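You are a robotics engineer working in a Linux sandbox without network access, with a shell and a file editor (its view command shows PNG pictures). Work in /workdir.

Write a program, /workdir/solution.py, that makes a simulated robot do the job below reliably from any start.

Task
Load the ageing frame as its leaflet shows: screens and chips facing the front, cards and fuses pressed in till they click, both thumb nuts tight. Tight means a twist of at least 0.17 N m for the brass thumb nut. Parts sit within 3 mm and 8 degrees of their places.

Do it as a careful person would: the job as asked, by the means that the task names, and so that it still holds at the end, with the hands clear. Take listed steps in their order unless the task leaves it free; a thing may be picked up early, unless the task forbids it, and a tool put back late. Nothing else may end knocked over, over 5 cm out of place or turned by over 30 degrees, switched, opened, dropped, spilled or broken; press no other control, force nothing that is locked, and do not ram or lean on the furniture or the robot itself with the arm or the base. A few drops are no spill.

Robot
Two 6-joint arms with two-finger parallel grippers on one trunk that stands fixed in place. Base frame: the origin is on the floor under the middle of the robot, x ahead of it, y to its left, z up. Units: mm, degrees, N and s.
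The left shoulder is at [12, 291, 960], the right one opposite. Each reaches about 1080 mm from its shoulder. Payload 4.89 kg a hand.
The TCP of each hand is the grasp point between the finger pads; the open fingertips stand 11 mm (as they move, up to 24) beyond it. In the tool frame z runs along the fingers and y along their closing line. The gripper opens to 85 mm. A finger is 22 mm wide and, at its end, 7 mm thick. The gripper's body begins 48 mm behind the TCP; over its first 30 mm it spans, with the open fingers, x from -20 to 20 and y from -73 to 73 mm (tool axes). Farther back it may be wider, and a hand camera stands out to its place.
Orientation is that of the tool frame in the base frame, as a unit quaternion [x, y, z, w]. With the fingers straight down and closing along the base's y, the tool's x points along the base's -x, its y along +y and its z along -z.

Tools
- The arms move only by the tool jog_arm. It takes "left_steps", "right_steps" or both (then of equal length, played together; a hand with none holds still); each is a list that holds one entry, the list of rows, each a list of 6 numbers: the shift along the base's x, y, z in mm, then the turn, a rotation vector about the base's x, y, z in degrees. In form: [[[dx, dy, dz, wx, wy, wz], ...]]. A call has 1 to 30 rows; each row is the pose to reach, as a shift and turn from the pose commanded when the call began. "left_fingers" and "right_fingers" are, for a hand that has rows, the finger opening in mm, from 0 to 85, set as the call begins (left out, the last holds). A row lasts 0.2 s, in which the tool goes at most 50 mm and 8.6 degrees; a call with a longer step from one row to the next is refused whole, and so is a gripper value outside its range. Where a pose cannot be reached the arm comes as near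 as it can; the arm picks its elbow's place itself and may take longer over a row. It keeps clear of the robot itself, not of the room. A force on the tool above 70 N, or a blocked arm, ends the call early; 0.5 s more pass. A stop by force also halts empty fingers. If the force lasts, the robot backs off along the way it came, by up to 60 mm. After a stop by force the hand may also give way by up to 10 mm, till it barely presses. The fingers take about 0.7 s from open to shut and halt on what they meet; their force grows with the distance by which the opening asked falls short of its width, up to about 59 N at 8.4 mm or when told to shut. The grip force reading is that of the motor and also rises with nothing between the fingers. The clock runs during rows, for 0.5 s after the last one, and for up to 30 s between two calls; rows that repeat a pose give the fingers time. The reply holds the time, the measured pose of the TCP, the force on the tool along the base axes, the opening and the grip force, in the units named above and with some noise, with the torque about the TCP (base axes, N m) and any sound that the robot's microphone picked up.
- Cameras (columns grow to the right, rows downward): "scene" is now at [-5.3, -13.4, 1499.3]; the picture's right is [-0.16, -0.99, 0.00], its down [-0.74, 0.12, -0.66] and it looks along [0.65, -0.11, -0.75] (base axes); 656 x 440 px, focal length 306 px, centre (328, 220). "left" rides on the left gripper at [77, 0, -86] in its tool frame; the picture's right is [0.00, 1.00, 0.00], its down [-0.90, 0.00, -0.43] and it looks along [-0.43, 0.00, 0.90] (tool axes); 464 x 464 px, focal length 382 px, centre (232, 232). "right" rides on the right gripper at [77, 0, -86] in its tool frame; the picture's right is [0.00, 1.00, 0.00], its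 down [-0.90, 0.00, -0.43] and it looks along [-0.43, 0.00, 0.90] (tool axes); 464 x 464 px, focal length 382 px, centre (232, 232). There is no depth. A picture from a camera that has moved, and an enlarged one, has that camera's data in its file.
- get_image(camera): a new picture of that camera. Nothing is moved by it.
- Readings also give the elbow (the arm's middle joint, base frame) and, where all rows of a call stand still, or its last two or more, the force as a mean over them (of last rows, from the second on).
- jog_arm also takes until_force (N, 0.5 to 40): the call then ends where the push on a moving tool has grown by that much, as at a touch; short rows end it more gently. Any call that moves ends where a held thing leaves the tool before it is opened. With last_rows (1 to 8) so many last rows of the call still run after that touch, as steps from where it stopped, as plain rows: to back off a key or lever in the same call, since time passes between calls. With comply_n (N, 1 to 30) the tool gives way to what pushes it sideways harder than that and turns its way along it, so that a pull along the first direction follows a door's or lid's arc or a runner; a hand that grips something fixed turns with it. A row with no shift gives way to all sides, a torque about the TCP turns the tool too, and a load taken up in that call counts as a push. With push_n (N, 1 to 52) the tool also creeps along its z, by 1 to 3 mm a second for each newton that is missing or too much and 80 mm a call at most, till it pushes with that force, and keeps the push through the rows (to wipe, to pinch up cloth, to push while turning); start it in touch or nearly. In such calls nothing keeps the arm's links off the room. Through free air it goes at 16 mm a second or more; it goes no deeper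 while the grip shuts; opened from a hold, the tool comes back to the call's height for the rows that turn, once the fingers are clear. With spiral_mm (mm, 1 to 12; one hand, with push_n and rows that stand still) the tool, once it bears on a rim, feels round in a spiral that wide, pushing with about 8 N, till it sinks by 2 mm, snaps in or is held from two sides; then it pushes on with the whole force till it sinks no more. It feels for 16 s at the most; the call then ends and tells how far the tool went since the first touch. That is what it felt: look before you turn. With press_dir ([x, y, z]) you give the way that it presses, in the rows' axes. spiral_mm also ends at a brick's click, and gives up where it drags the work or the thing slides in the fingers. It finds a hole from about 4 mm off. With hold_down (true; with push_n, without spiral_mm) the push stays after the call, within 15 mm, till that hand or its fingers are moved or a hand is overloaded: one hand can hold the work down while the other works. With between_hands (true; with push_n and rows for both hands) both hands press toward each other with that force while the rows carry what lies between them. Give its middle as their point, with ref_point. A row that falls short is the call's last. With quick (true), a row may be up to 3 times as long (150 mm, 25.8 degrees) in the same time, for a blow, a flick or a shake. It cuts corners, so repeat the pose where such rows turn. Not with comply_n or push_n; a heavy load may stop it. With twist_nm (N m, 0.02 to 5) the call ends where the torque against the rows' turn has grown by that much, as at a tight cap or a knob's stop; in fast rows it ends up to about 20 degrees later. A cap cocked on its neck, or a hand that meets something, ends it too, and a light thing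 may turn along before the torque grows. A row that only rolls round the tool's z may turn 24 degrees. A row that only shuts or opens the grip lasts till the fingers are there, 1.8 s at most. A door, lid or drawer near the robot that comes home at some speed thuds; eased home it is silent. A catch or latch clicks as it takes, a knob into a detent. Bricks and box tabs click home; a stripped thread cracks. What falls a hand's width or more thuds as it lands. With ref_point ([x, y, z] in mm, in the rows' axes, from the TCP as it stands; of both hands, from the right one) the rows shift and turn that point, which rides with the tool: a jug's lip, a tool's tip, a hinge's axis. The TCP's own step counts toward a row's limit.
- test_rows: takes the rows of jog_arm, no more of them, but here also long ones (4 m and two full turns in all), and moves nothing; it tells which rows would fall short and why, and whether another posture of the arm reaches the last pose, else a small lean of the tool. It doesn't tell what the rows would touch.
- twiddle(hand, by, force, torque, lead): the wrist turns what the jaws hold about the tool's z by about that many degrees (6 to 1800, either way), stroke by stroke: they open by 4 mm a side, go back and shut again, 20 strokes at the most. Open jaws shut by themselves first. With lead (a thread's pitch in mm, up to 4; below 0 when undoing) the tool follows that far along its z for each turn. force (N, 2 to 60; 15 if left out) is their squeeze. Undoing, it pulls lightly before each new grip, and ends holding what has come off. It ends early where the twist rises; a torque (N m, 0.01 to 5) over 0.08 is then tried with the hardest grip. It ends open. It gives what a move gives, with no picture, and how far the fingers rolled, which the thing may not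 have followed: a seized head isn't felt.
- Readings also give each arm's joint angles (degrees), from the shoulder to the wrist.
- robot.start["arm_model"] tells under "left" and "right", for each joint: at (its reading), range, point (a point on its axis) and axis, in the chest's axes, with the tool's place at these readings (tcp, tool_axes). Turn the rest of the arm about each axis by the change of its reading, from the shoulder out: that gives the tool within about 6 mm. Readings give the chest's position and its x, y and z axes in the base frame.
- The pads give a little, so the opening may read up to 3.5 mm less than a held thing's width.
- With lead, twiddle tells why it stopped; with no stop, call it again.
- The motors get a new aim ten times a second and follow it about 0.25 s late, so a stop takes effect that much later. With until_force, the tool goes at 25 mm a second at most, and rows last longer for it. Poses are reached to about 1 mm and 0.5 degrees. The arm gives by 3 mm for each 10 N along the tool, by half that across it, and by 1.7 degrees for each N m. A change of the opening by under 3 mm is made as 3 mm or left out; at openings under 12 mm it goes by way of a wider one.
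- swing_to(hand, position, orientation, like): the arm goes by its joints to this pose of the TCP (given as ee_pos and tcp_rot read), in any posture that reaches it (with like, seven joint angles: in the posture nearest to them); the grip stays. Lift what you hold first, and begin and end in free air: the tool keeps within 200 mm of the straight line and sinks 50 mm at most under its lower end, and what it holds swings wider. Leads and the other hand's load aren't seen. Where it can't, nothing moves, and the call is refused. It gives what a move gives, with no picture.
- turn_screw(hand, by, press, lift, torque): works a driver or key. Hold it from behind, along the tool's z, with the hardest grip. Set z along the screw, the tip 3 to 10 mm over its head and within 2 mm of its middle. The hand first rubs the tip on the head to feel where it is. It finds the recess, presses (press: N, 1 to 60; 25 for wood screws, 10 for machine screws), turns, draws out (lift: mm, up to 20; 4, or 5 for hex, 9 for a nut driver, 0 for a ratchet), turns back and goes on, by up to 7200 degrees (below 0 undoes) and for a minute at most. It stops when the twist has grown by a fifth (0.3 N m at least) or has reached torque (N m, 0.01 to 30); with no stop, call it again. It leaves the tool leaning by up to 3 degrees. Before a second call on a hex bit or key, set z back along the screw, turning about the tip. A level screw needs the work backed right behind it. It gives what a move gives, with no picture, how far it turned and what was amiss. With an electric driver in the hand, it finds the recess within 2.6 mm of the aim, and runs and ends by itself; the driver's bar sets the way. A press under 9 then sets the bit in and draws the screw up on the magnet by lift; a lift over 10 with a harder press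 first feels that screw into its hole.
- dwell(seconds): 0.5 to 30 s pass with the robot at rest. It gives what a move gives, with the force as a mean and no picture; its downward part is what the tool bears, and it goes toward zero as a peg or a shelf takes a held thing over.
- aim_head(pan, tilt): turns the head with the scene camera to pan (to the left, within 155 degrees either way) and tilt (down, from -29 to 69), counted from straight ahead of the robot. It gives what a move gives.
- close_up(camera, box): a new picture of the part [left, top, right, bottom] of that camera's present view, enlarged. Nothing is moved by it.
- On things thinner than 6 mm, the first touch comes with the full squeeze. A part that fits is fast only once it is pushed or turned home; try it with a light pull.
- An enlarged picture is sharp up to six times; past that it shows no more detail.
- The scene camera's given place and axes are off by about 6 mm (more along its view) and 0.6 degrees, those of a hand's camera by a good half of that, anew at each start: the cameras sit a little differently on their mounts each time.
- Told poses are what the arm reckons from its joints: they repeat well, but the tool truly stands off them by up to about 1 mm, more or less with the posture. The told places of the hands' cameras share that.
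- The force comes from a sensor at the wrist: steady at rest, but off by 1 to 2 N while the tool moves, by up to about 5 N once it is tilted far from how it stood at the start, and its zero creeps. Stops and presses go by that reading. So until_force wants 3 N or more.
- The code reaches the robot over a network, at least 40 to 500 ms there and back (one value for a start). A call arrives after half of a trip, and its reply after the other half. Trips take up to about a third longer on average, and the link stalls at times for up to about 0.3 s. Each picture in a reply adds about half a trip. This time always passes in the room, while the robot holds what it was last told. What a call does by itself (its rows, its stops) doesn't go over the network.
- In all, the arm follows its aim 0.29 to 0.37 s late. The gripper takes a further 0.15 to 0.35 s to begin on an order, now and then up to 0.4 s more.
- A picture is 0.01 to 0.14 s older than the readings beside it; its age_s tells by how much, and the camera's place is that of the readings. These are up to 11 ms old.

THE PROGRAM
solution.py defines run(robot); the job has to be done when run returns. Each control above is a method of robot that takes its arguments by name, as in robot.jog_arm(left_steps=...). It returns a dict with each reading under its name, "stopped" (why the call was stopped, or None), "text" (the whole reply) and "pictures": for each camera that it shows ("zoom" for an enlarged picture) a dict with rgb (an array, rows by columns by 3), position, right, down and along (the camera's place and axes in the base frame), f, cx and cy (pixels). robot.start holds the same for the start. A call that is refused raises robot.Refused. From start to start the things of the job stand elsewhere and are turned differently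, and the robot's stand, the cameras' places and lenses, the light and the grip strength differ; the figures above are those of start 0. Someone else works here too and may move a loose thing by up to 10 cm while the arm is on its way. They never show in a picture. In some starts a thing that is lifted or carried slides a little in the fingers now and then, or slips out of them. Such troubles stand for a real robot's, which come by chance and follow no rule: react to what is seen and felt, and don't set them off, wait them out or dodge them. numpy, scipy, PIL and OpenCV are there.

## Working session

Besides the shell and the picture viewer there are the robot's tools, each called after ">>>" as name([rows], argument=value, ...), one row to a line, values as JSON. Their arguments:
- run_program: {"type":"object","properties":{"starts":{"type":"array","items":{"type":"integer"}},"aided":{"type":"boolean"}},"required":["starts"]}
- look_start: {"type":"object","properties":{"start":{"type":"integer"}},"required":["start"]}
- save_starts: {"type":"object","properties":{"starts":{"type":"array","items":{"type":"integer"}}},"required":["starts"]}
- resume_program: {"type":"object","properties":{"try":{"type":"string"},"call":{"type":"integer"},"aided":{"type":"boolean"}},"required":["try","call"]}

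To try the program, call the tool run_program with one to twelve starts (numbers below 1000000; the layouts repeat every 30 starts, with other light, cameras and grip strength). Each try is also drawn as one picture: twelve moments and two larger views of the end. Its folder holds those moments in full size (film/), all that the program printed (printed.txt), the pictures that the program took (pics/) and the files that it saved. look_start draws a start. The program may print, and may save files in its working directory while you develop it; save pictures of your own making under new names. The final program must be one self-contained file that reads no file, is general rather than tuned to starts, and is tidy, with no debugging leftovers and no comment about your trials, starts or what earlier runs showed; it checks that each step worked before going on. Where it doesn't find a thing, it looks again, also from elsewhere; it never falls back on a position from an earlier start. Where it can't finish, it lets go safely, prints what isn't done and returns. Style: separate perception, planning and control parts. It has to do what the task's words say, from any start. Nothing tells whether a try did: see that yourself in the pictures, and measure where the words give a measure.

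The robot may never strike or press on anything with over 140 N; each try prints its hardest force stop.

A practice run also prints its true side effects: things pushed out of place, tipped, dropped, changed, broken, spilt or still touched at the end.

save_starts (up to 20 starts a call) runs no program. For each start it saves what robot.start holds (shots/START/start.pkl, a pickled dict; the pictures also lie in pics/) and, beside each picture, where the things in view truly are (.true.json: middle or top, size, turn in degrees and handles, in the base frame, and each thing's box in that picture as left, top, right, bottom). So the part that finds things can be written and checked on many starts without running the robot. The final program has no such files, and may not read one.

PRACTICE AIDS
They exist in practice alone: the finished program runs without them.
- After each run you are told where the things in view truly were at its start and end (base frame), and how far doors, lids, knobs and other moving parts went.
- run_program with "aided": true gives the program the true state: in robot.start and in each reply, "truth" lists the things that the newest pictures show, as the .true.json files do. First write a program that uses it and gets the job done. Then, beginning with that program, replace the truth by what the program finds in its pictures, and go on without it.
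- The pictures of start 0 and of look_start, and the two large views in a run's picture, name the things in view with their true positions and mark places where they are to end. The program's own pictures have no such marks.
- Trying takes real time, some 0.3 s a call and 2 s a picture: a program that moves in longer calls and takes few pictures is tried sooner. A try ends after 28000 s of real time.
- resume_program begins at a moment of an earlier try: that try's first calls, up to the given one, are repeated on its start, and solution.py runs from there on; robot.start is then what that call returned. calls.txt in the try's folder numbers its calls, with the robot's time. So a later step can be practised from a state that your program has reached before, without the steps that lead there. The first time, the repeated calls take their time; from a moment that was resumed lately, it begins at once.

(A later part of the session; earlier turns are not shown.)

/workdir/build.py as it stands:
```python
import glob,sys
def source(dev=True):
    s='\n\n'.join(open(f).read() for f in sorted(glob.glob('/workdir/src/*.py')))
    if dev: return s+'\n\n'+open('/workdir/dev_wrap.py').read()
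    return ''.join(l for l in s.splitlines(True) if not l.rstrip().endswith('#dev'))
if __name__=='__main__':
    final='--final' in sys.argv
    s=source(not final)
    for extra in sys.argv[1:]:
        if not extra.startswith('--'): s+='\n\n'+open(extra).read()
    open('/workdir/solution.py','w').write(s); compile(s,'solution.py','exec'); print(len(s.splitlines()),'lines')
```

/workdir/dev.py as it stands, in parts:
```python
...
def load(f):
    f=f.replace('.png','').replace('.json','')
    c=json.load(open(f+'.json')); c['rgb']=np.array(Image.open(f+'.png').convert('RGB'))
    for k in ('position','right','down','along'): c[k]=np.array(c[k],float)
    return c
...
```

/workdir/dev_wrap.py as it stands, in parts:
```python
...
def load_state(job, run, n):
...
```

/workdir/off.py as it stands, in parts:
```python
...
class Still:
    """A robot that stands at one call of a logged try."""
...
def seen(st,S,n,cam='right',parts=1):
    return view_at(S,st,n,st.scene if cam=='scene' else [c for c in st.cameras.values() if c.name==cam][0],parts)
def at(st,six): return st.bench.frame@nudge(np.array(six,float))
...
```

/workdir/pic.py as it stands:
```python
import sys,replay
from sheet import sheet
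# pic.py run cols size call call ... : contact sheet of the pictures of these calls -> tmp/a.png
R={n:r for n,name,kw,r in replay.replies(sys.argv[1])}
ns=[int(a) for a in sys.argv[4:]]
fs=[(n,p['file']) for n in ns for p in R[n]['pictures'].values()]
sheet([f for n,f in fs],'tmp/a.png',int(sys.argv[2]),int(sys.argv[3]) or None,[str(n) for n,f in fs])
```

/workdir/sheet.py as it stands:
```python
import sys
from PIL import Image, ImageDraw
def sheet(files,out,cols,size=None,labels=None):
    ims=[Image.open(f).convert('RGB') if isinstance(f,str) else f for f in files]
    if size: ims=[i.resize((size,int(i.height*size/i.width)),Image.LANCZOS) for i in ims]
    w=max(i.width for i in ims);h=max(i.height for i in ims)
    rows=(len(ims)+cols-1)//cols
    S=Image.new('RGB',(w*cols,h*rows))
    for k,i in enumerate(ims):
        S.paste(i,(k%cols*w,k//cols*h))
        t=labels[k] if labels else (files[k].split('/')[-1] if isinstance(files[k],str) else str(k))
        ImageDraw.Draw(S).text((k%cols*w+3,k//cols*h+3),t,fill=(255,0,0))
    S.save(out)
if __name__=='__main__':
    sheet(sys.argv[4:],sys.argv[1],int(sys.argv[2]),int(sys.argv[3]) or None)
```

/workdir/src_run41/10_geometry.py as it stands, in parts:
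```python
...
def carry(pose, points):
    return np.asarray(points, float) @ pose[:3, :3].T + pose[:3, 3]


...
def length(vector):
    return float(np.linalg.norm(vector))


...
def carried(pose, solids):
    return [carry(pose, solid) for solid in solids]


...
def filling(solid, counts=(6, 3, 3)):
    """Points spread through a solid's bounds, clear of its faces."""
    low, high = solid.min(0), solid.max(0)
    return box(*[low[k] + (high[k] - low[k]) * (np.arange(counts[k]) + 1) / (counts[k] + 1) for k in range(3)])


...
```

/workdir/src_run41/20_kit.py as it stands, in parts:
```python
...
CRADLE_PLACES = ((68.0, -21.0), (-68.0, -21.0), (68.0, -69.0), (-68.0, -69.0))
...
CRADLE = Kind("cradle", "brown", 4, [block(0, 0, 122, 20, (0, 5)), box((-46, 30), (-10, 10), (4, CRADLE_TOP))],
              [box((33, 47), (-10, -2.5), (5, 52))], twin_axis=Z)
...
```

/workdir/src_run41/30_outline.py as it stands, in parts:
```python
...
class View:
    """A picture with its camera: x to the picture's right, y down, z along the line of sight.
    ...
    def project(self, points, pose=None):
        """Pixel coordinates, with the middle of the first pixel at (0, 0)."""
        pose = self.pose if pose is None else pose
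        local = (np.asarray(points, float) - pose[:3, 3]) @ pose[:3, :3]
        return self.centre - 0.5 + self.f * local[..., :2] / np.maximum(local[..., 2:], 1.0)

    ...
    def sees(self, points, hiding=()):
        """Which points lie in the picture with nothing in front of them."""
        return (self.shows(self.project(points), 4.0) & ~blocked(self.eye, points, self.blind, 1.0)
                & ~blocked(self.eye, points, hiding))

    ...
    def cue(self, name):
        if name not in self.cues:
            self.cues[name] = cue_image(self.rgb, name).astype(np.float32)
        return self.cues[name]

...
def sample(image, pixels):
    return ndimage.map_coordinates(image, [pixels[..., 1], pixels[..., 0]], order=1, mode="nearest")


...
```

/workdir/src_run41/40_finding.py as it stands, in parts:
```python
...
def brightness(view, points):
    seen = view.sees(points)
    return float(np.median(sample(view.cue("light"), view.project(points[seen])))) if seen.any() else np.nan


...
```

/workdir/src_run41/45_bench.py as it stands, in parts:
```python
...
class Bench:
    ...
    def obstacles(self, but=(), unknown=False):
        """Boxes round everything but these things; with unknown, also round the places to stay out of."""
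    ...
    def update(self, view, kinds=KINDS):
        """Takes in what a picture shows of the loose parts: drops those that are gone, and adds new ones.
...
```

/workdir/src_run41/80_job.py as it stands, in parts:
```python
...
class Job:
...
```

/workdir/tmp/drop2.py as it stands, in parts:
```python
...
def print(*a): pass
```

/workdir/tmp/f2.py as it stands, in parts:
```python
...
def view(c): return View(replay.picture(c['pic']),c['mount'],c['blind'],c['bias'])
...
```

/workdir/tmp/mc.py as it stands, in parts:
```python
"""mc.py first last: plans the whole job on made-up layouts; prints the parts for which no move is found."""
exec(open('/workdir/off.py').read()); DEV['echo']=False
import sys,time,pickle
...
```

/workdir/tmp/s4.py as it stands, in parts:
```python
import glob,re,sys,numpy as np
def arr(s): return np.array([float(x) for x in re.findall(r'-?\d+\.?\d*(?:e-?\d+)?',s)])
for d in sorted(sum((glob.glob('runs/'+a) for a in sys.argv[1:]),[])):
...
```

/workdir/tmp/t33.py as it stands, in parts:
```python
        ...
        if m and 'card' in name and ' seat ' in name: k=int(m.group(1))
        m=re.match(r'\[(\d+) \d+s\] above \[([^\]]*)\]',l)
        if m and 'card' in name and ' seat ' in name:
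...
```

View /workdir/tmp/a.png

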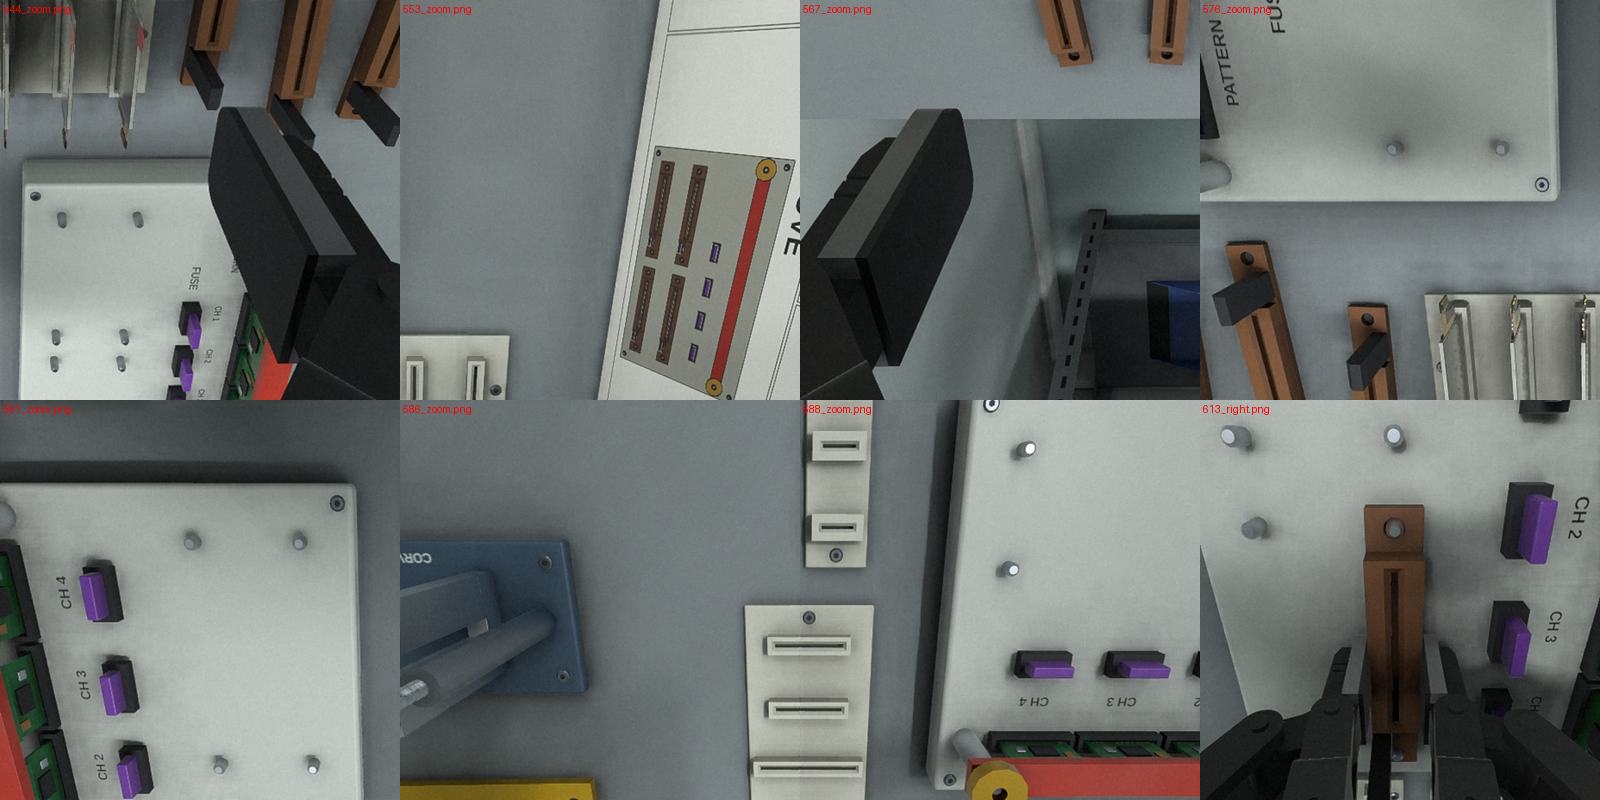

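```bash
cd /workdir && cat > tmp/ps.py <<'E'
import glob,sys
sys.path.insert(0,'/workdir')
from sheet import sheet
# ps.py run:start first last cols size [skip tiles]
r,s=sys.argv[1].split(':'); d=glob.glob(f'/workdir/runs/{int(r):03d}_start{s}')[0]+'/pics/'
fs=sorted(glob.glob(d+'*.png'),key=lambda f:int(f.split('/')[-1].split('_')[0]))
num=lambda f:int(f.split('/')[-1].split('_')[0])
a,b=int(sys.argv[2]),int(sys.argv[3])
fs=[f for f in fs if a<=num(f)<=b]
print(len(fs),[num(f) for f in fs])
sheet(fs,'tmp/a.png',int(sys.argv[4]),int(sys.argv[5]))
E
python3 tmp/ps.py 42:207 600 770 8 240
```

```text
50 [606, 607, 613, 614, 618, 620, 629, 630, 635, 636, 640, 642, 652, 653, 659, 660, 664, 667, 680, 681, 687, 688, 692, 694, 704, 705, 712, 713, 717, 719, 731, 732, 733, 734, 736, 738, 740, 742, 744, 747, 749, 751, 753, 755, 756, 757, 758, 760, 762, 764]
```

View /workdir/tmp/a.png

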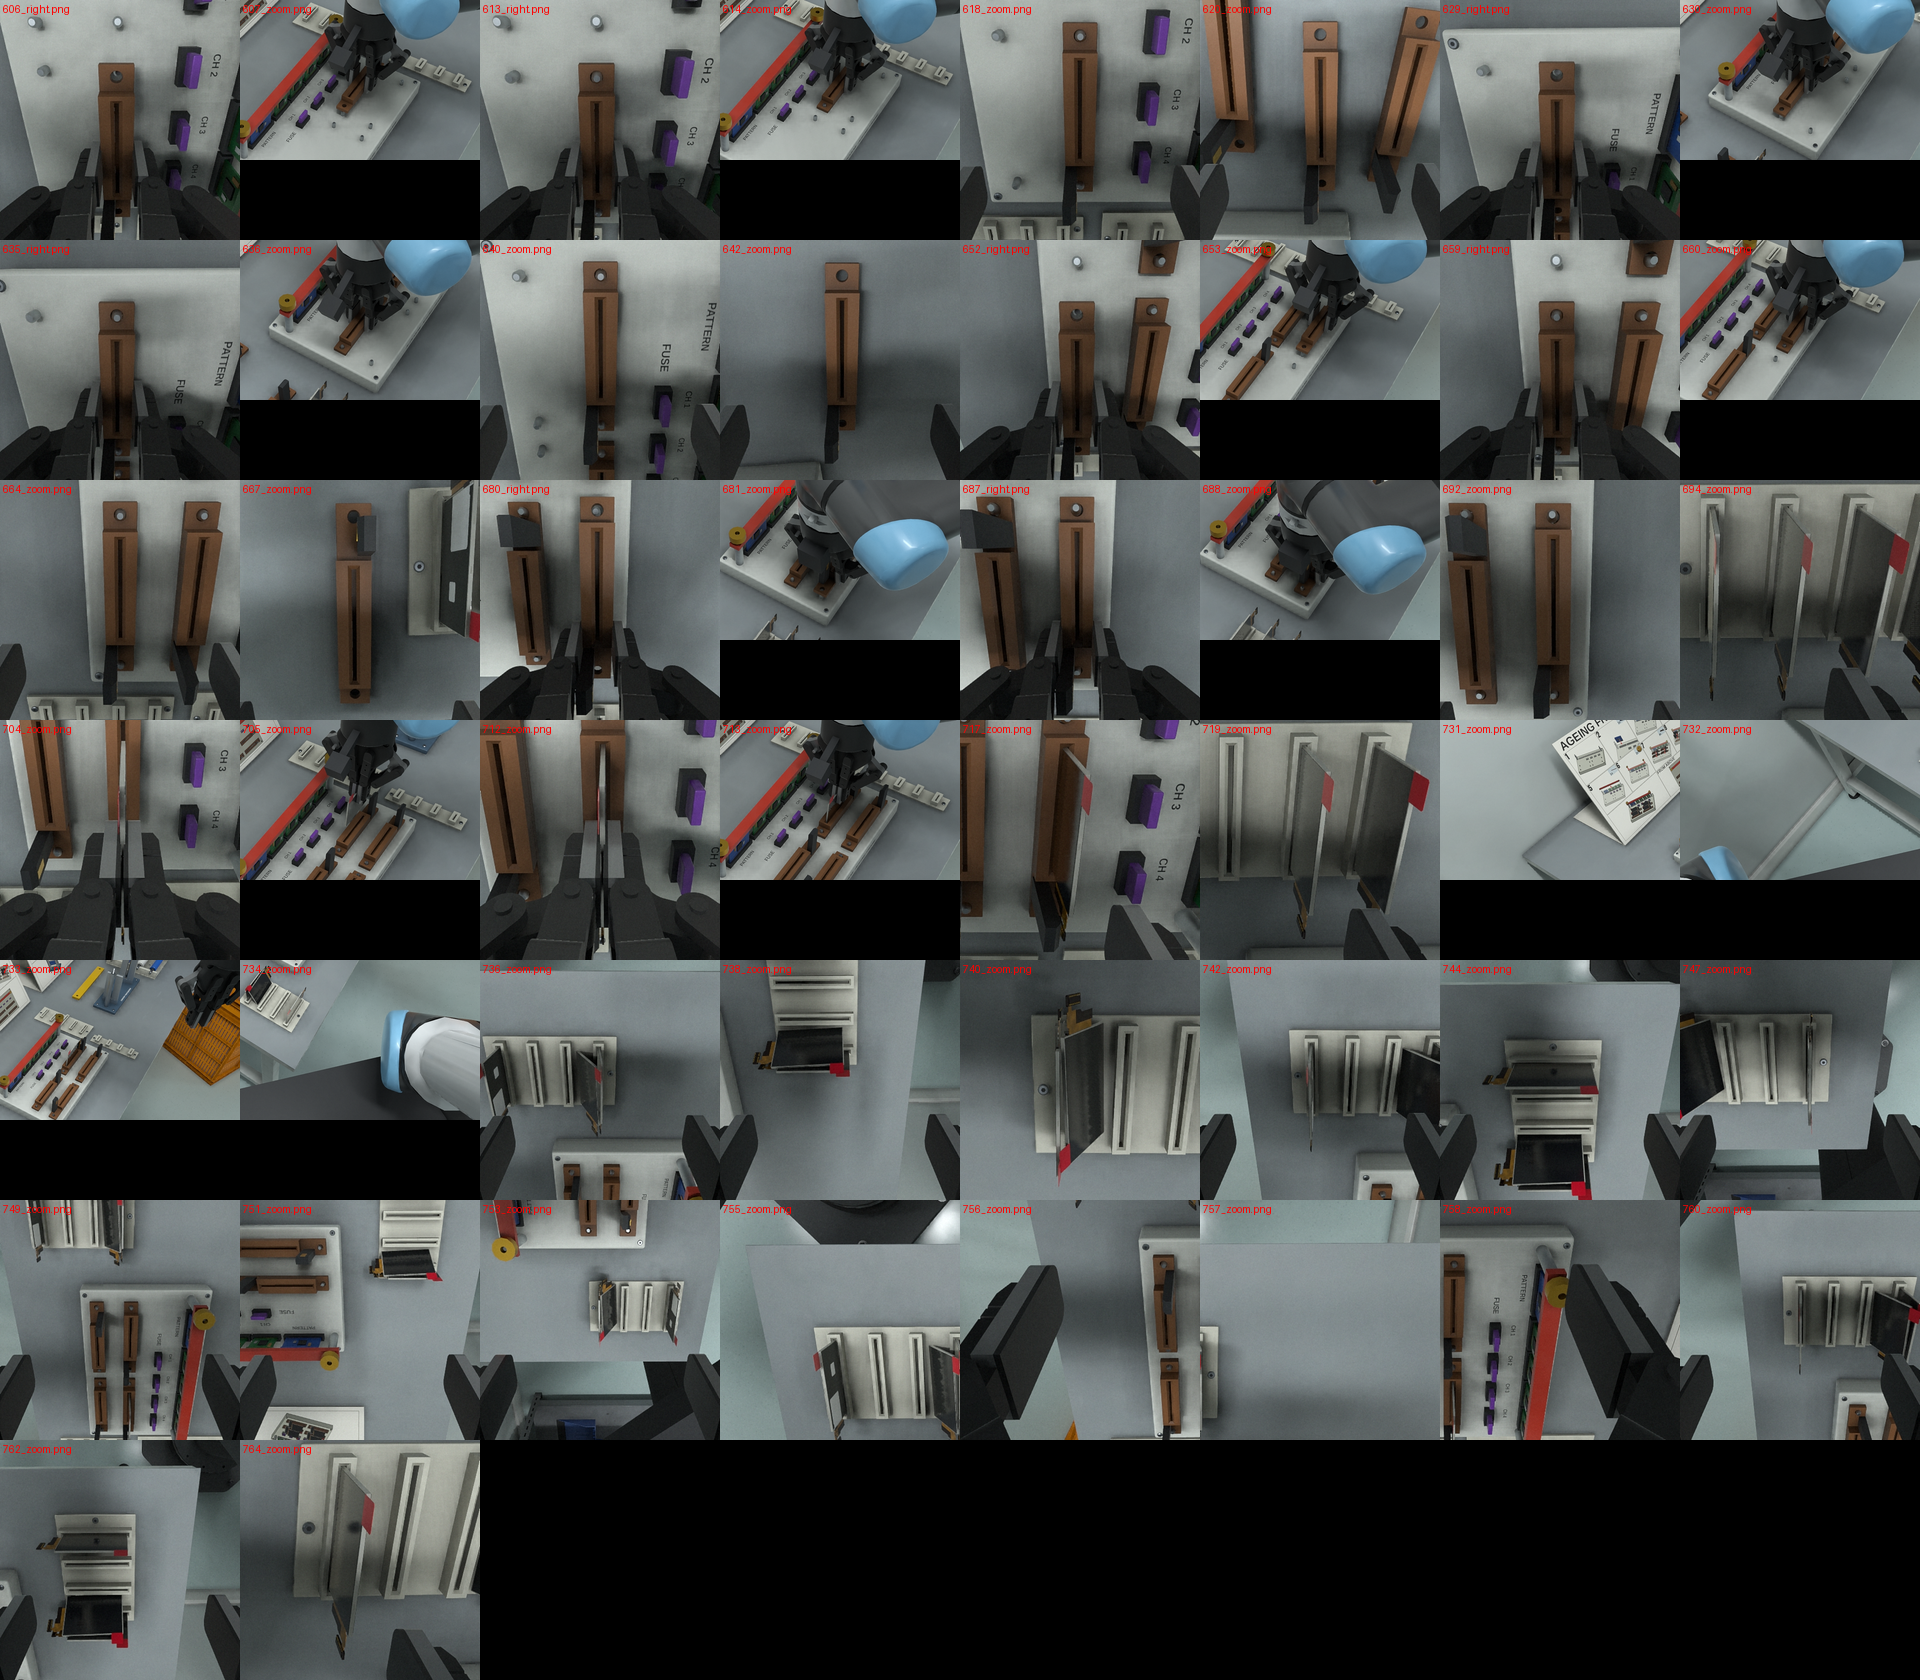

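```bash
cd /workdir; ls runs | tr '\n' ' ' | cut -c1-3000; echo; for r in 031 037 041; do grep -h -B0 -A1 "facing cradle" runs/${r}_start*/log.txt | grep -B1 "inspect cradle" | grep facing; done | awk '{print $5, $6, $7, $8, $9}' | sort -g | awk '{printf "%s | ", $0} END{print NR}' | cut -c1-5000; cat src/20_kit.py | grep -n CRADLE
```

```text
002_start1 003_start0 005_start0 006_start0 007_start0 008_start0 009_start0 010_start0 011_start0 012_start0 013_start0 014_start0 014_start9 015_start0 015_start21 015_start4 016_start0 017_start0 018_start0 018_start4 019_start1 019_start10 019_start13 019_start21 020_start1 021_start11 021_start12 021_start14 021_start15 021_start16 021_start17 021_start2 021_start3 021_start5 021_start6 021_start7 021_start8 022_start11 023_start11 024_start11 025_start1 025_start11 025_start13 025_start15 025_start18 025_start19 025_start2 025_start20 025_start21 025_start3 025_start4 025_start8 026_start30 026_start31 026_start32 026_start33 026_start34 026_start35 026_start36 026_start37 026_start38 026_start39 026_start40 026_start41 027_start42 027_start43 027_start44 027_start45 027_start46 027_start47 028_start60 028_start64 028_start65 028_start66 028_start67 028_start69 028_start70 028_start72 028_start73 028_start74 028_start75 028_start76 029_start61 029_start62 029_start63 029_start65 029_start66 029_start68 029_start71 029_start75 029_start77 029_start78 029_start79 029_start80 030_start100 030_start101 030_start90 030_start91 030_start92 030_start93 030_start94 030_start95 030_start96 030_start97 030_start98 030_start99 031_start102 031_start103 031_start104 031_start105 031_start106 031_start107 031_start108 031_start109 031_start110 031_start111 031_start120 031_start63 032_start0 032_start1 033_start121 033_start122 033_start123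 033_start124 033_start125 033_start126 033_start127 033_start128 033_start129 033_start130 034_start126 035_start127 036_start123 037_start131 037_start132 037_start133 037_start134 037_start135 037_start136 037_start137 037_start138 037_start139 037_start140 037_start141 037_start154 038_start1003 038_start2010 038_start22 038_start23 038_start24 038_start25 038_start26 038_start27 038_start28 038_start29 038_start4321 038_start5017 040_start56 040_start57 041_start56 041_start57 042_start183 042_start195 042_start201 042_start206 042_start207 042_start208 042_start214 042_start220 042_start253 042_start332 042_start428 042_start564 

-1.40 1.00 0.87 ((-3.46, -4.86)) | -1.39 1.00 0.86 ((-3.42, -4.81)) | -1.38 1.00 0.85 ((-2.85, -4.23)) | -1.36 1.00 0.83 ((-3.38, -4.73)) | -1.36 1.00 0.84 ((-3.16, -4.52)) | -1.36 1.00 0.89 ((-3.33, -4.69)) | -1.35 0.99 0.84 ((-3.24, -4.59)) | -1.35 1.00 0.84 ((-3.23, -4.58)) | -1.35 1.00 0.89 ((-3.23, -4.58)) | -1.34 0.99 0.84 ((-3.19, -4.53)) | -1.34 1.00 0.83 ((-3.17, -4.51)) | -1.34 1.00 0.83 ((-3.29, -4.63)) | -1.34 1.00 0.85 ((-3.50, -4.84)) | -1.34 1.00 0.86 ((-3.30, -4.64)) | -1.34 1.00 0.88 ((-3.10, -4.44)) | -1.34 1.00 0.88 ((-3.38, -4.72)) | -1.33 1.00 0.80 ((-3.33, -4.66)) | -1.33 1.00 0.85 ((-3.44, -4.77)) | -1.33 1.00 0.86 ((-3.31, -4.64)) | -1.33 1.00 0.86 ((-3.33, -4.65)) | -1.32 1.00 0.81 ((-3.35, -4.67)) | -1.32 1.00 0.87 ((-3.26, -4.59)) | -1.32 1.00 0.87 ((-3.43, -4.74)) | -1.31 0.99 0.83 ((-3.16, -4.47)) | -1.31 0.99 0.86 ((-3.19, -4.50)) | -1.31 0.99 0.87 ((-3.29, -4.60)) | -1.31 1.00 0.83 ((-3.42, -4.72)) | -1.31 1.00 0.85 ((-3.14, -4.45)) | -1.31 1.00 0.85 ((-3.35, -4.66)) | -1.31 1.00 0.86 ((-3.25, -4.56)) | -1.31 1.00 0.87 ((-3.55, -4.86)) | -1.30 1.00 0.85 ((-3.26, -4.56)) | -1.30 1.00 0.86 ((-3.34, -4.64)) | -1.30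 1.00 0.86 ((-3.35, -4.65)) | -1.30 1.00 0.88 ((-3.21, -4.51)) | -1.29 0.99 0.84 ((-3.09, -4.38)) | -1.29 1.00 0.83 ((-3.15, -4.43)) | -1.29 1.00 0.83 ((-3.19, -4.48)) | -1.29 1.00 0.85 ((-3.26, -4.55)) | -1.29 1.00 0.87 ((-3.26, -4.54)) | -1.29 1.00 0.88 ((-3.29, -4.58)) | -1.29 1.00 0.90 ((-3.43, -4.72)) | -1.28 1.00 0.83 ((-3.24, -4.52)) | -1.28 1.00 0.83 ((-3.36, -4.63)) | -1.28 1.00 0.84 ((-3.26, -4.54)) | -1.28 1.00 0.85 ((-3.22, -4.50)) | -1.28 1.00 0.85 ((-3.43, -4.70)) | -1.28 1.00 0.86 ((-3.07, -4.36)) | -1.27 0.99 0.85 ((-3.15, -4.42)) | -1.27 1.00 0.82 ((-3.09, -4.36)) | -1.27 1.00 0.85 ((-3.26, -4.53)) | -1.27 1.00 0.88 ((-3.44, -4.70)) | -1.26 1.00 0.83 ((-3.32, -4.58)) | -1.26 1.00 0.84 ((-3.25, -4.51)) | -1.26 1.00 0.91 ((-3.34, -4.60)) | -1.25 0.99 0.83 ((-3.05, -4.30)) | -1.25 1.00 0.82 ((-3.33, -4.58)) | -1.25 1.00 0.84 ((-3.38, -4.63)) | -1.25 1.00 0.84 ((-3.49, -4.73)) | -1.25 1.00 0.87 ((-3.25, -4.51)) | -1.25 1.00 0.87 ((-3.42, -4.67)) | -1.24 1.00 0.83 ((-3.39, -4.63)) | -1.24 1.00 0.84 ((-3.38, -4.62)) | -1.24 1.00 0.85 ((-3.20, -4.43)) | -1.23 1.00 0.83 ((-3.38, -4.61)) | -1.23 1.00 0.88 ((-3.31, -4.53)) | -1.22 0.99 0.83 ((-3.37, -4.59)) | -1.22 1.00 0.85 ((-3.35, -4.57)) | -1.21 0.99 0.87 ((-3.38, -4.59)) | -1.21 1.00 0.84 ((-3.32, -4.52)) | -1.21 1.00 0.85 ((-3.18, -4.38)) | -1.19 0.99 0.85 ((-3.41, -4.60)) | -1.19 1.00 0.84 ((-3.18, -4.37)) | -1.19 1.00 0.86 ((-3.19, -4.39)) | -1.18 1.00 0.89 ((-3.64, -4.83)) | -1.17 1.00 0.85 ((-3.39, -4.57)) | -1.17 1.00 0.86 ((-3.52, -4.69)) | -1.16 0.99 0.88 ((-3.55, -4.71)) | -1.13 0.99 0.86 ((-3.36, -4.49)) | -1.10 0.99 0.88 ((-3.46, -4.56)) | -1.09 0.95 0.86 ((-3.33, -4.41)) | -1.07 0.99 0.88 ((-3.68, -4.75)) | -1.06 1.00 0.83 ((-3.33, -4.38)) | -1.04 0.99 0.88 ((-3.48, -4.52)) | -1.03 1.00 0.83 ((-3.35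, -4.38)) | -0.99 1.00 0.83 ((-3.26, -4.24)) | -0.99 1.00 0.84 ((-3.39, -4.39)) | -0.98 0.98 0.90 ((-3.29, -4.27)) | -0.97 0.99 0.89 ((-3.28, -4.25)) | -0.96 1.00 0.89 ((-3.44, -4.40)) | -0.88 0.98 0.86 ((-3.63, -4.51)) | -0.80 0.99 0.85 ((-3.44, -4.25)) | -0.79 1.00 0.88 ((-3.54, -4.32)) | -0.79 1.00 0.89 ((-3.51, -4.31)) | -0.78 0.99 0.83 ((-3.57, -4.35)) | -0.66 1.00 0.84 ((-3.50, -4.16)) | -0.66 1.00 0.86 ((-3.51, -4.17)) | -0.65 1.00 0.88 ((-3.43, -4.08)) | -0.64 1.00 0.85 ((-3.49, -4.13)) | -0.63 1.00 0.89 ((-3.41, -4.04)) | -0.54 1.00 0.89 ((-3.40, -3.94)) | -0.33 1.00 0.80 ((-3.83, -4.15)) | -0.29 0.99 0.88 ((-3.96, -4.25)) | -0.26 0.99 0.86 ((-3.96, -4.23)) | -0.25 1.00 0.81 ((-4.10, -4.34)) | -0.23 1.00 0.84 ((-3.90, -4.14)) | -0.22 0.99 0.83 ((-3.90, -4.12)) | -0.17 1.00 0.86 ((-3.87, -4.04)) | 108
16:CRADLE_PLACES = ((68.0, -21.0), (-68.0, -21.0), (68.0, -69.0), (-68.0, -69.0))
18:CRADLE_SLOT_X, CRADLE_SLOT_FLOOR, CRADLE_TOP = -8.0, 6.0, 16.0
26:PEGS = [block(x + side * PEG_OFFSET, y, 6, 6, (0, PEG_HEIGHT)) for x, y in CRADLE_PLACES for side in (-1, 1)]
96:CRADLE = Kind("cradle", "brown", 4, [block(0, 0, 122, 20, (0, 5)), box((-46, 30), (-10, 10), (4, CRADLE_TOP))],
104:KINDS = (PATTERN_CARD, DRIVER_CARD, FUSE, BAR, NUT, CRADLE, DISPLAY)
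131:    places = list(enumerate(CRADLE_PLACES, 1))
137:            + [Seat(f"cradle {k}", CRADLE, (x, y, 0), PEG_HEIGHT) for k, (x, y) in places]
138:            + [Seat(f"display {k}", DISPLAY, (x + CRADLE_SLOT_X, y, CRADLE_SLOT_FLOOR), CRADLE_TOP - CRADLE_SLOT_FLOOR)
```

```bash
cd /workdir && python3 tmp/ps.py 42:207 667 692 4 460; df -h . | tail -1; du -sh runs
```

```text
6 [667, 680, 681, 687, 688, 692]
/dev/vda        252G   12G   70G  15% /
9.9G	runs
```

View /workdir/tmp/a.png

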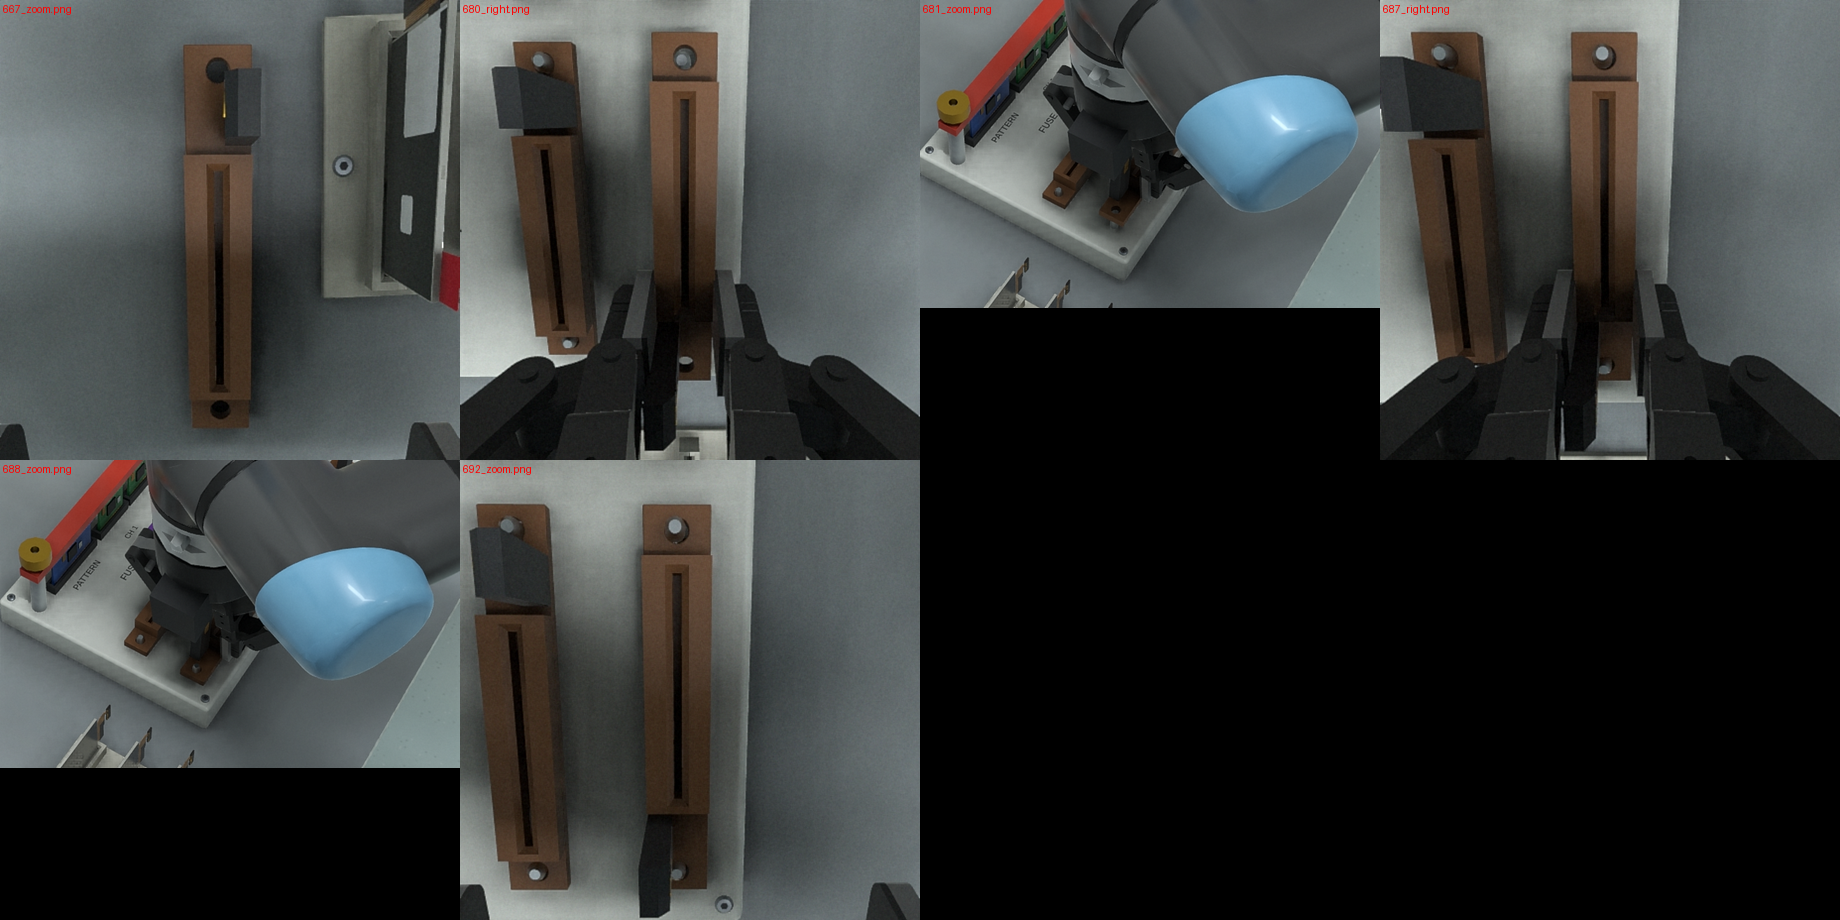

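```bash
cd /workdir && grep -n "cradle" runs/037_start131/log.txt | grep -v "  >" | cut -c1-200 | head -30; grep -A14 "MOVE cradle 2" runs/037_start131/log.txt | grep -v "  >" | cut -c1-200;  grep "seated" runs/037_start131/log.txt | sed -n '13,14p' | cut -c1-200
```

```text
30:[27 59s] facing cradle -0.74 1.00 0.87 ((-3.72, -4.46))
31:[27 59s] found cradle [-259.59   30.99  -20.88] -39.59 0.01 score 0.70 1.00
32:[27 59s] facing cradle -0.85 0.99 0.87 ((-3.55, -4.40))
33:[27 59s] found cradle [-251.4    75.03  -20.88] -47.35 0.01 score 0.68 0.99
34:[27 59s] facing cradle -0.93 0.97 0.86 ((-3.63, -4.56))
35:[27 59s] found cradle [-235.85  118.1   -20.88] -41.90 0.01 score 0.68 0.97
36:[27 59s] facing cradle -0.98 0.99 0.84 ((-3.60, -4.58))
37:[27 59s] found cradle [-281.35  177.41  -20.88] -24.92 0.01 score 0.67 0.99
717:[434 1413s] MOVE cradle 1 seat right ((0, 0, 9), 0, 0, 4, , ) 0.25 from [-281.35  177.41  -28.     -0.      0.     20.08]
719:[436 1418s] facing cradle -1.27 0.99 0.85 ((-3.15, -4.42))
720:[436 1418s] inspect cradle 0 [-280.39  176.84  -28.      0.     -0.02   20.1 ] moved [ 0.28 -1.09  0.   -0.01 -0.02  0.03] 0.99 162.00
751:[456 1463s] MOVE cradle 2 seat right ((0, 0, 9), 0, 0, 4, , ) 0.29 from [-259.59   30.99  -28.      0.     -0.      5.41]
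753:[458 1468s] facing cradle -1.35 0.99 0.84 ((-3.24, -4.59))
754:[458 1468s] inspect cradle 0 [-258.83   30.91  -28.     -0.     -0.02    5.4 ] moved [ 0.48 -0.59  0.   -0.02 -0.01 -0.  ] 0.99 164.00
785:[478 1511s] MOVE cradle 3 seat right ((0, 0, 9), 0, 0, 4, , ) 0.28 from [-251.4    75.03  -28.     -0.      0.     -2.35]
787:[480 1516s] facing cradle -1.29 1.00 0.87 ((-3.26, -4.54))
788:[480 1516s] inspect cradle 0 [-250.65   75.05  -28.01   -0.01   -0.01   -2.31] moved [ 0.54 -0.53 -0.01 -0.01 -0.    0.03] 1.00 165.00
821:[501 1562s] MOVE cradle 4 seat right ((0, 0, 9), 0, 0, 4, , ) 0.29 from [-235.85  118.1   -28.     -0.      0.      3.1 ]
823:[503 1568s] facing cradle -1.28 1.00 0.86 ((-3.07, -4.36))
824:[503 1568s] inspect cradle 0 [-235.08  118.    -28.      0.     -0.03    3.14] moved [ 0.47 -0.61  0.   -0.02 -0.02  0.03] 1.00 165.00
1011:[619 1818s] review cradle 1 [-0.13 -0.23 -0.04 -0.03 -0.07  0.09] 1.00 28.00
1012:[619 1818s] review cradle 2 [-0.22 -0.36 -0.06  0.01 -0.07 -0.11] 1.00 36.00
1013:[619 1818s] review cradle 3 [-0.3  -0.11 -0.17 -0.03 -0.08 -0.08] 1.00 28.00
1014:[619 1818s] review cradle 4 [-0.3  -0.03 -0.16 -0.04 -0.13 -0.18] 0.95 38.00
[456 1463s] MOVE cradle 2 seat right ((0, 0, 9), 0, 0, 4, , ) 0.29 from [-259.59   30.99  -28.      0.     -0.      5.41]
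[458 1468s] facing cradle -1.35 0.99 0.84 ((-3.24, -4.59))
[458 1468s] inspect cradle 0 [-258.83   30.91  -28.     -0.     -0.02    5.4 ] moved [ 0.48 -0.59  0.   -0.02 -0.01 -0.  ] 0.99 164.00
[460 1472s] settle [-0.35 -0.91 -0.17 -0.04 -0.11  0.28]
[461 1474s] settle [ 0.05  0.09 -0.17  0.07 -0.15 -0.08]
[464 1480s] take -0.33 19.80 [ 0.13 -0.39 -0.33] [-0.15 -0.07  0.08]
[456 1463s] seated [ 68.35 -20.62   0.09   0.06  -0.31   0.05] 1.00 (([ 69.22 -20.6   25.17], (768.00, 820.00), -45.00, 0))
[478 1511s] seated [-67.66 -20.56   0.05   0.01  -0.16   0.03] 1.00 (([-66.55 -20.6   25.17], (768.00, 820.00), -45.00, 0))
```

```bash
cd /workdir && cat > tmp/t60.py <<'E'
exec(open('/workdir/off.py').read()); DEV['echo']=False
import glob,re,pickle,sys
def nums(s): return np.array([float(x) for x in re.findall(r'-?\d+\.?\d*(?:e-?\d+)?',s)])
out=[]
for f in sorted(sum((glob.glob(f'/workdir/runs/{r}_start*/log.txt') for r in sys.argv[1].split(',')),[])):
    run=f.split('/')[-2].replace('_start',':'); S=Still(run); job=None; move=''
    lines=open(f).read().splitlines(); todo=[]
    for l in lines:
        m=re.match(r'\[(\d+) \d+s\] (.*)',l)
        if not m: continue
        n,t=int(m[1]),m[2]
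        if t.startswith('MOVE'): move=t
        br=re.findall(r'\[([^\]]*)\]',t)
        if t.startswith('inspect cradle'): todo.append(('inspect',n,nums(br[0]),move))
        elif t.startswith('study cradle') and float(t.split(']')[1].split()[0])>.8: todo.append(('study',n,nums(br[0]),move))
        elif t.startswith('seated') and move.startswith('MOVE cradle'): todo.append(('seated',n,nums(br[0]),move))
        elif t.startswith('review cradle'): todo.append(('review',n,np.r_[CRADLE_PLACES[int(t.split()[2])-1],0,0,0,0],move))
    for what,n,six,move in todo:
        try:
            job=Job(S); load_state(job,run,n); st=job.station
            name,kw,r=S.by[n]; cam=kw['camera']
            v=seen(st,S,n,cam)
            if cam=='left': b=st.arms[1].bias; v.told=b@v.told; v.pose=b@v.pose
        except Exception as e: print(run,n,e); continue
        pose=at(st,six)
        own=[t for t in st.bench.things if t.kind is CRADLE and length(t.middle-carry(pose,CRADLE.middle))<25]
        hiding=st.bench.obstacles(own)
        px=v.project(np.concatenate(carried(pose,CRADLE.bulk)+carried(pose@CRADLE.twin,CRADLE.bulk)))
        lo=np.clip(px.min(0)-25,0,v.size-10).astype(int); hi=np.clip(px.max(0)+25,lo+10,v.size).astype(int)
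        v.rgb=v.rgb[lo[1]:hi[1],lo[0]:hi[0]].astype(np.float16); v.centre=v.centre-lo; v.size=hi-lo; v.cues={}
        out.append(dict(run=run,n=n,what=what,view=v.__dict__,pose=pose,hiding=np.array(hiding,np.float32)))
    print(run,len(out),flush=True)
pickle.dump(out,open(f'/workdir/tmp/cradles_{sys.argv[1][:3]}.pkl','wb'))
E
(python3 tmp/t60.py 031,033,030 > tmp/t60a.txt 2>&1 &) ; python3 tmp/t60.py 037,041,029,028 > tmp/t60b.txt 2>&1; sleep 20; tail -2 tmp/t60a.txt tmp/t60b.txt; ls -la tmp/cradles*
```

```text
-rw-r--r-- 1 agent agent 139291497 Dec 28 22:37 tmp/cradles_037.pkltail: option used in invalid context -- 2
```

```bash
cd /workdir && sleep 20; tail -n2 tmp/t60a.txt; tail -n2 tmp/t60b.txt; ls -la tmp/cradles*; cat > tmp/t61.py <<'E'
exec(open('/workdir/off.py').read()); DEV['echo']=False
import pickle,glob,collections
def cases():
    for f in sorted(glob.glob('/workdir/tmp/cradles_*.pkl')):
        for c in pickle.load(open(f,'rb')):
            v=View.__new__(View); v.__dict__.update(c['view']); v.rgb=v.rgb.astype(np.float32); c['view']=v; c['hiding']=list(c['hiding'].astype(float)); yield c
def feats(view,pose,hiding):
    kind=CRADLE
    hiding=hiding+carried(pose,kind.coloured)
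    post=carry(pose,filling(kind.plain[0],(4,3,12)))
    seen=view.sees(post,hiding)
    brown=(sample(view.cue(kind.cue),view.project(post))>0.4)&seen
    return -brightness(view,carry(pose,filling(kind.plain[0]))),brown.mean(),seen.mean()
if __name__=='__main__':
    R=collections.defaultdict(list)
    for c in cases():
        a,b=feats(c['view'],c['pose'],c['hiding']),feats(c['view'],c['pose']@CRADLE.twin,c['hiding'])
        R[c['what']].append((a[0]-b[0],a[1],b[1],a[2],b[2],c['run'],c['n']))
    for w,rows in R.items():
        A=np.array([r[:5] for r in rows]); print(w,len(A))
        for k,name in enumerate(['bright lead','brown true','brown twin','seen true','seen twin']): print('  ',name,np.nanpercentile(A[:,k],[0,1,5,25,50,75,95,99,100]).round(2),np.isnan(A[:,k]).sum())
        lead=np.nan_to_num(A[:,0])+4*(A[:,2]-A[:,1]); print('   lead',np.percentile(lead,[0,1,5,25,50,100]).round(2))
        for k in np.argsort(lead)[:6]: print('     ',A[k].round(2),rows[k][5:])
E
python3 tmp/t61.py
```

```text
033:129 659
033:130 687
041:56 425
041:57 437
-rw-r--r-- 1 agent agent 248771881 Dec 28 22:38 tmp/cradles_031.pkl
-rw-r--r-- 1 agent agent 139291497 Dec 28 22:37 tmp/cradles_037.pkl
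study 105
   bright lead [0.09 0.09 0.25 0.58 0.83 1.01 1.17 1.3  1.4 ] 0
   brown true [0.   0.   0.   0.   0.   0.   0.03 0.07 0.08] 0
   brown twin [0.   0.08 0.1  0.25 0.25 0.33 0.88 0.98 1.  ] 0
   seen true [0.42 0.67 0.87 1.   1.   1.   1.   1.   1.  ] 0
   seen twin [0.   0.12 0.58 0.86 1.   1.   1.   1.   1.  ] 0
   lead [0.33 0.96 1.13 1.46 1.83 4.77]
      [0.61 0.07 0.   0.92 0.  ] ('033:129', 688)
      [0.51 0.   0.11 0.94 0.11] ('030:96', 496)
      [0.09 0.   0.22 1.   0.82] ('030:92', 1213)
      [0.72 0.   0.08 1.   0.22] ('030:96', 498)
      [0.16 0.   0.23 1.   0.9 ] ('030:92', 1211)
      [0.13 0.   0.25 1.   1.  ] ('033:127', 884)
inspect 355
   bright lead [-0.13  0.12  0.26  0.83  1.22  1.3   1.37  1.44  1.54] 0
   brown true [0.   0.   0.   0.   0.01 0.02 0.02 0.02 1.  ] 0
   brown twin [0.   0.1  0.26 0.6  0.94 1.   1.   1.   1.  ] 0
   seen true [0.   0.46 1.   1.   1.   1.   1.   1.   1.  ] 0
   seen twin [0.12 0.61 0.79 1.   1.   1.   1.   1.   1.  ] 0
   lead [-3.76  0.96  1.67  2.8   4.96  5.37]
      [0.24 1.   0.   1.   1.  ] ('033:121', 599)
      [0.11 0.   0.   0.   1.  ] ('033:125', 576)
      [0.16 0.   0.1  0.5  0.58] ('033:129', 690)
      [0.53 0.   0.07 0.97 0.12] ('030:96', 600)
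      [0.67 0.   0.1  1.   0.52] ('033:130', 733)
      [0.94 0.   0.1  1.   0.85] ('030:93', 668)
seated 279
   bright lead [0.35 0.59 0.84 0.97 1.01 1.06 1.2  1.35 1.38] 0
   brown true [0.   0.   0.   0.   0.01 0.02 0.02 0.02 0.02] 0
   brown twin [0.27 0.29 0.33 0.92 0.97 1.   1.   1.   1.  ] 0
   seen true [0.96 0.98 1.   1.   1.   1.   1.   1.   1.  ] 0
   seen twin [0.54 0.71 0.76 1.   1.   1.   1.   1.   1.  ] 0
   lead [1.67 2.21 2.48 4.55 4.83 5.13]
      [0.58 0.   0.27 1.   1.  ] ('030:96', 598)
      [0.68 0.   0.27 1.   1.  ] ('033:123', 838)
      [0.7  0.   0.27 1.   1.  ] ('030:93', 713)
      [1.08 0.   0.31 1.   1.  ] ('029:66', 478)
      [1.06 0.   0.32 1.   1.  ] ('037:133', 426)
      [1.11 0.   0.31 1.   1.  ] ('028:66', 557)
review 385
   bright lead [0.26 0.52 0.65 0.87 1.   1.09 1.27 1.36 1.55] 21
   brown true [0.   0.   0.   0.   0.01 0.01 0.02 0.03 0.04] 0
   brown twin [0.   0.   0.   0.31 0.37 0.41 0.44 0.53 0.95] 0
   seen true [0.   0.   0.   0.99 0.99 0.99 1.   1.   1.  ] 0
   seen twin [0.   0.   0.   0.92 1.   1.   1.   1.   1.  ] 0
   lead [0.   0.   0.   2.17 2.38 4.34]
      [nan  0.  0.  0.  0.] ('030:95', 943)
      [nan  0.  0.  0.  0.] ('030:95', 943)
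      [nan  0.  0.  0.  0.] ('030:95', 949)
      [nan  0.  0.  0.  0.] ('030:95', 1493)
      [nan  0.  0.  0.  0.] ('030:95', 1493)
      [nan  0.  0.  0.  0.] ('030:95', 1493)
```

```bash
cd /workdir && grep -v "  >" runs/033_start121/log.txt | awk -F'[][ ]' '$2>=590 && $2<=680' | grep -v "settle\|as taken\|  slid" | cut -c1-190 | head -40; python3 pic.py 33:121 2 400 599
```

```text
[591 1500s] trace cradle [-222.75  196.36  -16.  ]
[595 1513s] any pose cradle [-82.] [0.02] (0)
[595 1513s] any pose cradle [ 99. 105. -13.  41. -10.  56.] [0.89 0.9  0.35 0.55 0.38 0.68] (1, 1, 0, 1, 0, 0)
[595 1513s] any pose cradle [] [] ()
[595 1513s] facing cradle -0.76 0.91 0.74 ((-4.10, -4.47), (-3.86, -4.26))
[595 1513s] study cradle 2 [-212.4   191.76  -25.12    0.61   25.79  175.22] 0.91 215.00 (([ 0.7 -0.   0.6], 18, 17, (740.00, 796.00)))
[597 1522s] any pose cradle [169.] [0.89] (1)
[597 1522s] any pose cradle [] [] ()
[597 1522s] facing cradle -1.20 0.89 0.74 ((-4.10, -4.47), (-3.86, -4.25), (-3.71, -4.16))
[597 1522s] study cradle 3 [-212.44  191.81  -25.14    0.65   26.17  175.19] 0.89 332.00 (([0.7 0.1 0.7], 18, 17, (740.00, 796.00)))
[597 1522s] trace cradle [-174.66  146.59  -16.  ]
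[597 1522s] MOVE cradle 3 seat right ((40, -6.25, 42), 90, 0, 4, , ) 4.15 from [-182.21  175.6   -28.      0.      0.     -2.04]
[599 1527s] facing cradle 0.24 0.10 0.08 ((-4.66, -4.41))
[599 1527s] inspect cradle 0 [-181.67  172.19  -28.     -0.      0.    178.67] moved [  -2.03   -2.79   -0.     -0.     -0.   -179.29] 0.08 172.00
[603 1527s] facing cradle -0.40 0.83 0.83 ((-4.02, -4.42))
[603 1527s] found cradle [-182.81  162.36  -20.88] -56.24 0.03 score 0.62 0.83
[603 1527s] MISHAP cradle 3 it doesn't lie as it was last seen
[607 1538s] any pose cradle [175.] [0.87] (1)
[607 1538s] any pose cradle [ -2. -35.  -9. -33.   2.  40.] [0.41 0.27 0.42 0.24 0.45 0.54] (0, 0, 0, 0, 0, 0)
[607 1538s] any pose cradle [] [] ()
[607 1538s] facing cradle -1.72 0.86 0.79 ((-3.52, -4.67), (-3.72, -4.30))
[607 1538s] study cradle 2 [-182.78  162.6   -27.93    1.11   -0.06  -11.17] 0.86 365.00 (([-0.8 -0.2  0.3], 0, 1, (740.00, 792.00)))
[609 1547s] any pose cradle [258.] [0.89] (1)
[609 1547s] any pose cradle [] [] ()
[609 1547s] facing cradle -2.55 0.89 0.80 ((-3.53, -4.66), (-3.71, -4.32), (-3.82, -4.64))
[609 1547s] study cradle 3 [-182.94  162.4   -27.69   -0.07   -0.14  -11.22] 0.89 578.00 (([-0.6 -0.5  0.1], 0, 0, (740.00, 792.00)))
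[609 1547s] MOVE cradle 3 seat right ((40, -6.25, 42), 90, 0, 4, , ) 4.13 from [-182.95  162.4   -28.     -0.      0.    -11.22]
[611 1552s] facing cradle -0.62 0.78 0.76 ((-3.85, -4.48))
[611 1552s] inspect cradle 3 [-183.15  162.49  -28.01    0.02    0.    -11.22] moved [-0.08  0.2  -0.01  0.01 -0.01  0.  ] 0.78 170.00
[611 1552s]   together [-0.02  0.07  0.22  0.05 -0.22 -0.01] 0.87 749.00
[618 1566s] take -0.52 14.00 [ 0.23 -0.4  -0.52] [-0.03  0.11  0.12]
[622 1573s] in hand [ 0.42 -0.    0.73  0.14 -1.16 -0.    0.04  0.   -0.06  0.  ] 1.00 97.00 truth (([-0.7 -0.1 -0.1], 0, 0, (784.00, 837.00)))
[625 1581s] above [ 67.98 -69.45  16.23  -0.09   0.09  -0.01]
[627 1586s] contact [ 68.12 -69.03  -0.17  -0.09   0.09  -0.01]
[629 1586s] in hand [ 0.03 -0.    0.02  0.04  0.02  0.08  0.1   0.01  0.02  0.09] 1.00 97.00 truth (([-0.6  0.1  0.6], 1, 0, (768.00, 821.00)))
[629 1586s] lies at [ 0.1  -0.13 -0.22 -0.05  0.11 -0.09]
[633 1595s] seated [ 68.39 -69.18  -0.05   0.14   0.02   0.04] 1.00 (([ 67.59 -68.88  26.38], (768.00, 820.00), -45.00, 0))
[633 1595s] DONE cradle 3 4
[633 1595s] MOVE cradle 4 seat right ((40, -6.25, 42), -90, -10, 4, , ) 6.32 from [-212.44  191.81  -25.07    0.65   26.17  175.19]
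[635 1600s] facing cradle -0.26 0.54 0.49 ((-4.23, -4.49))
```

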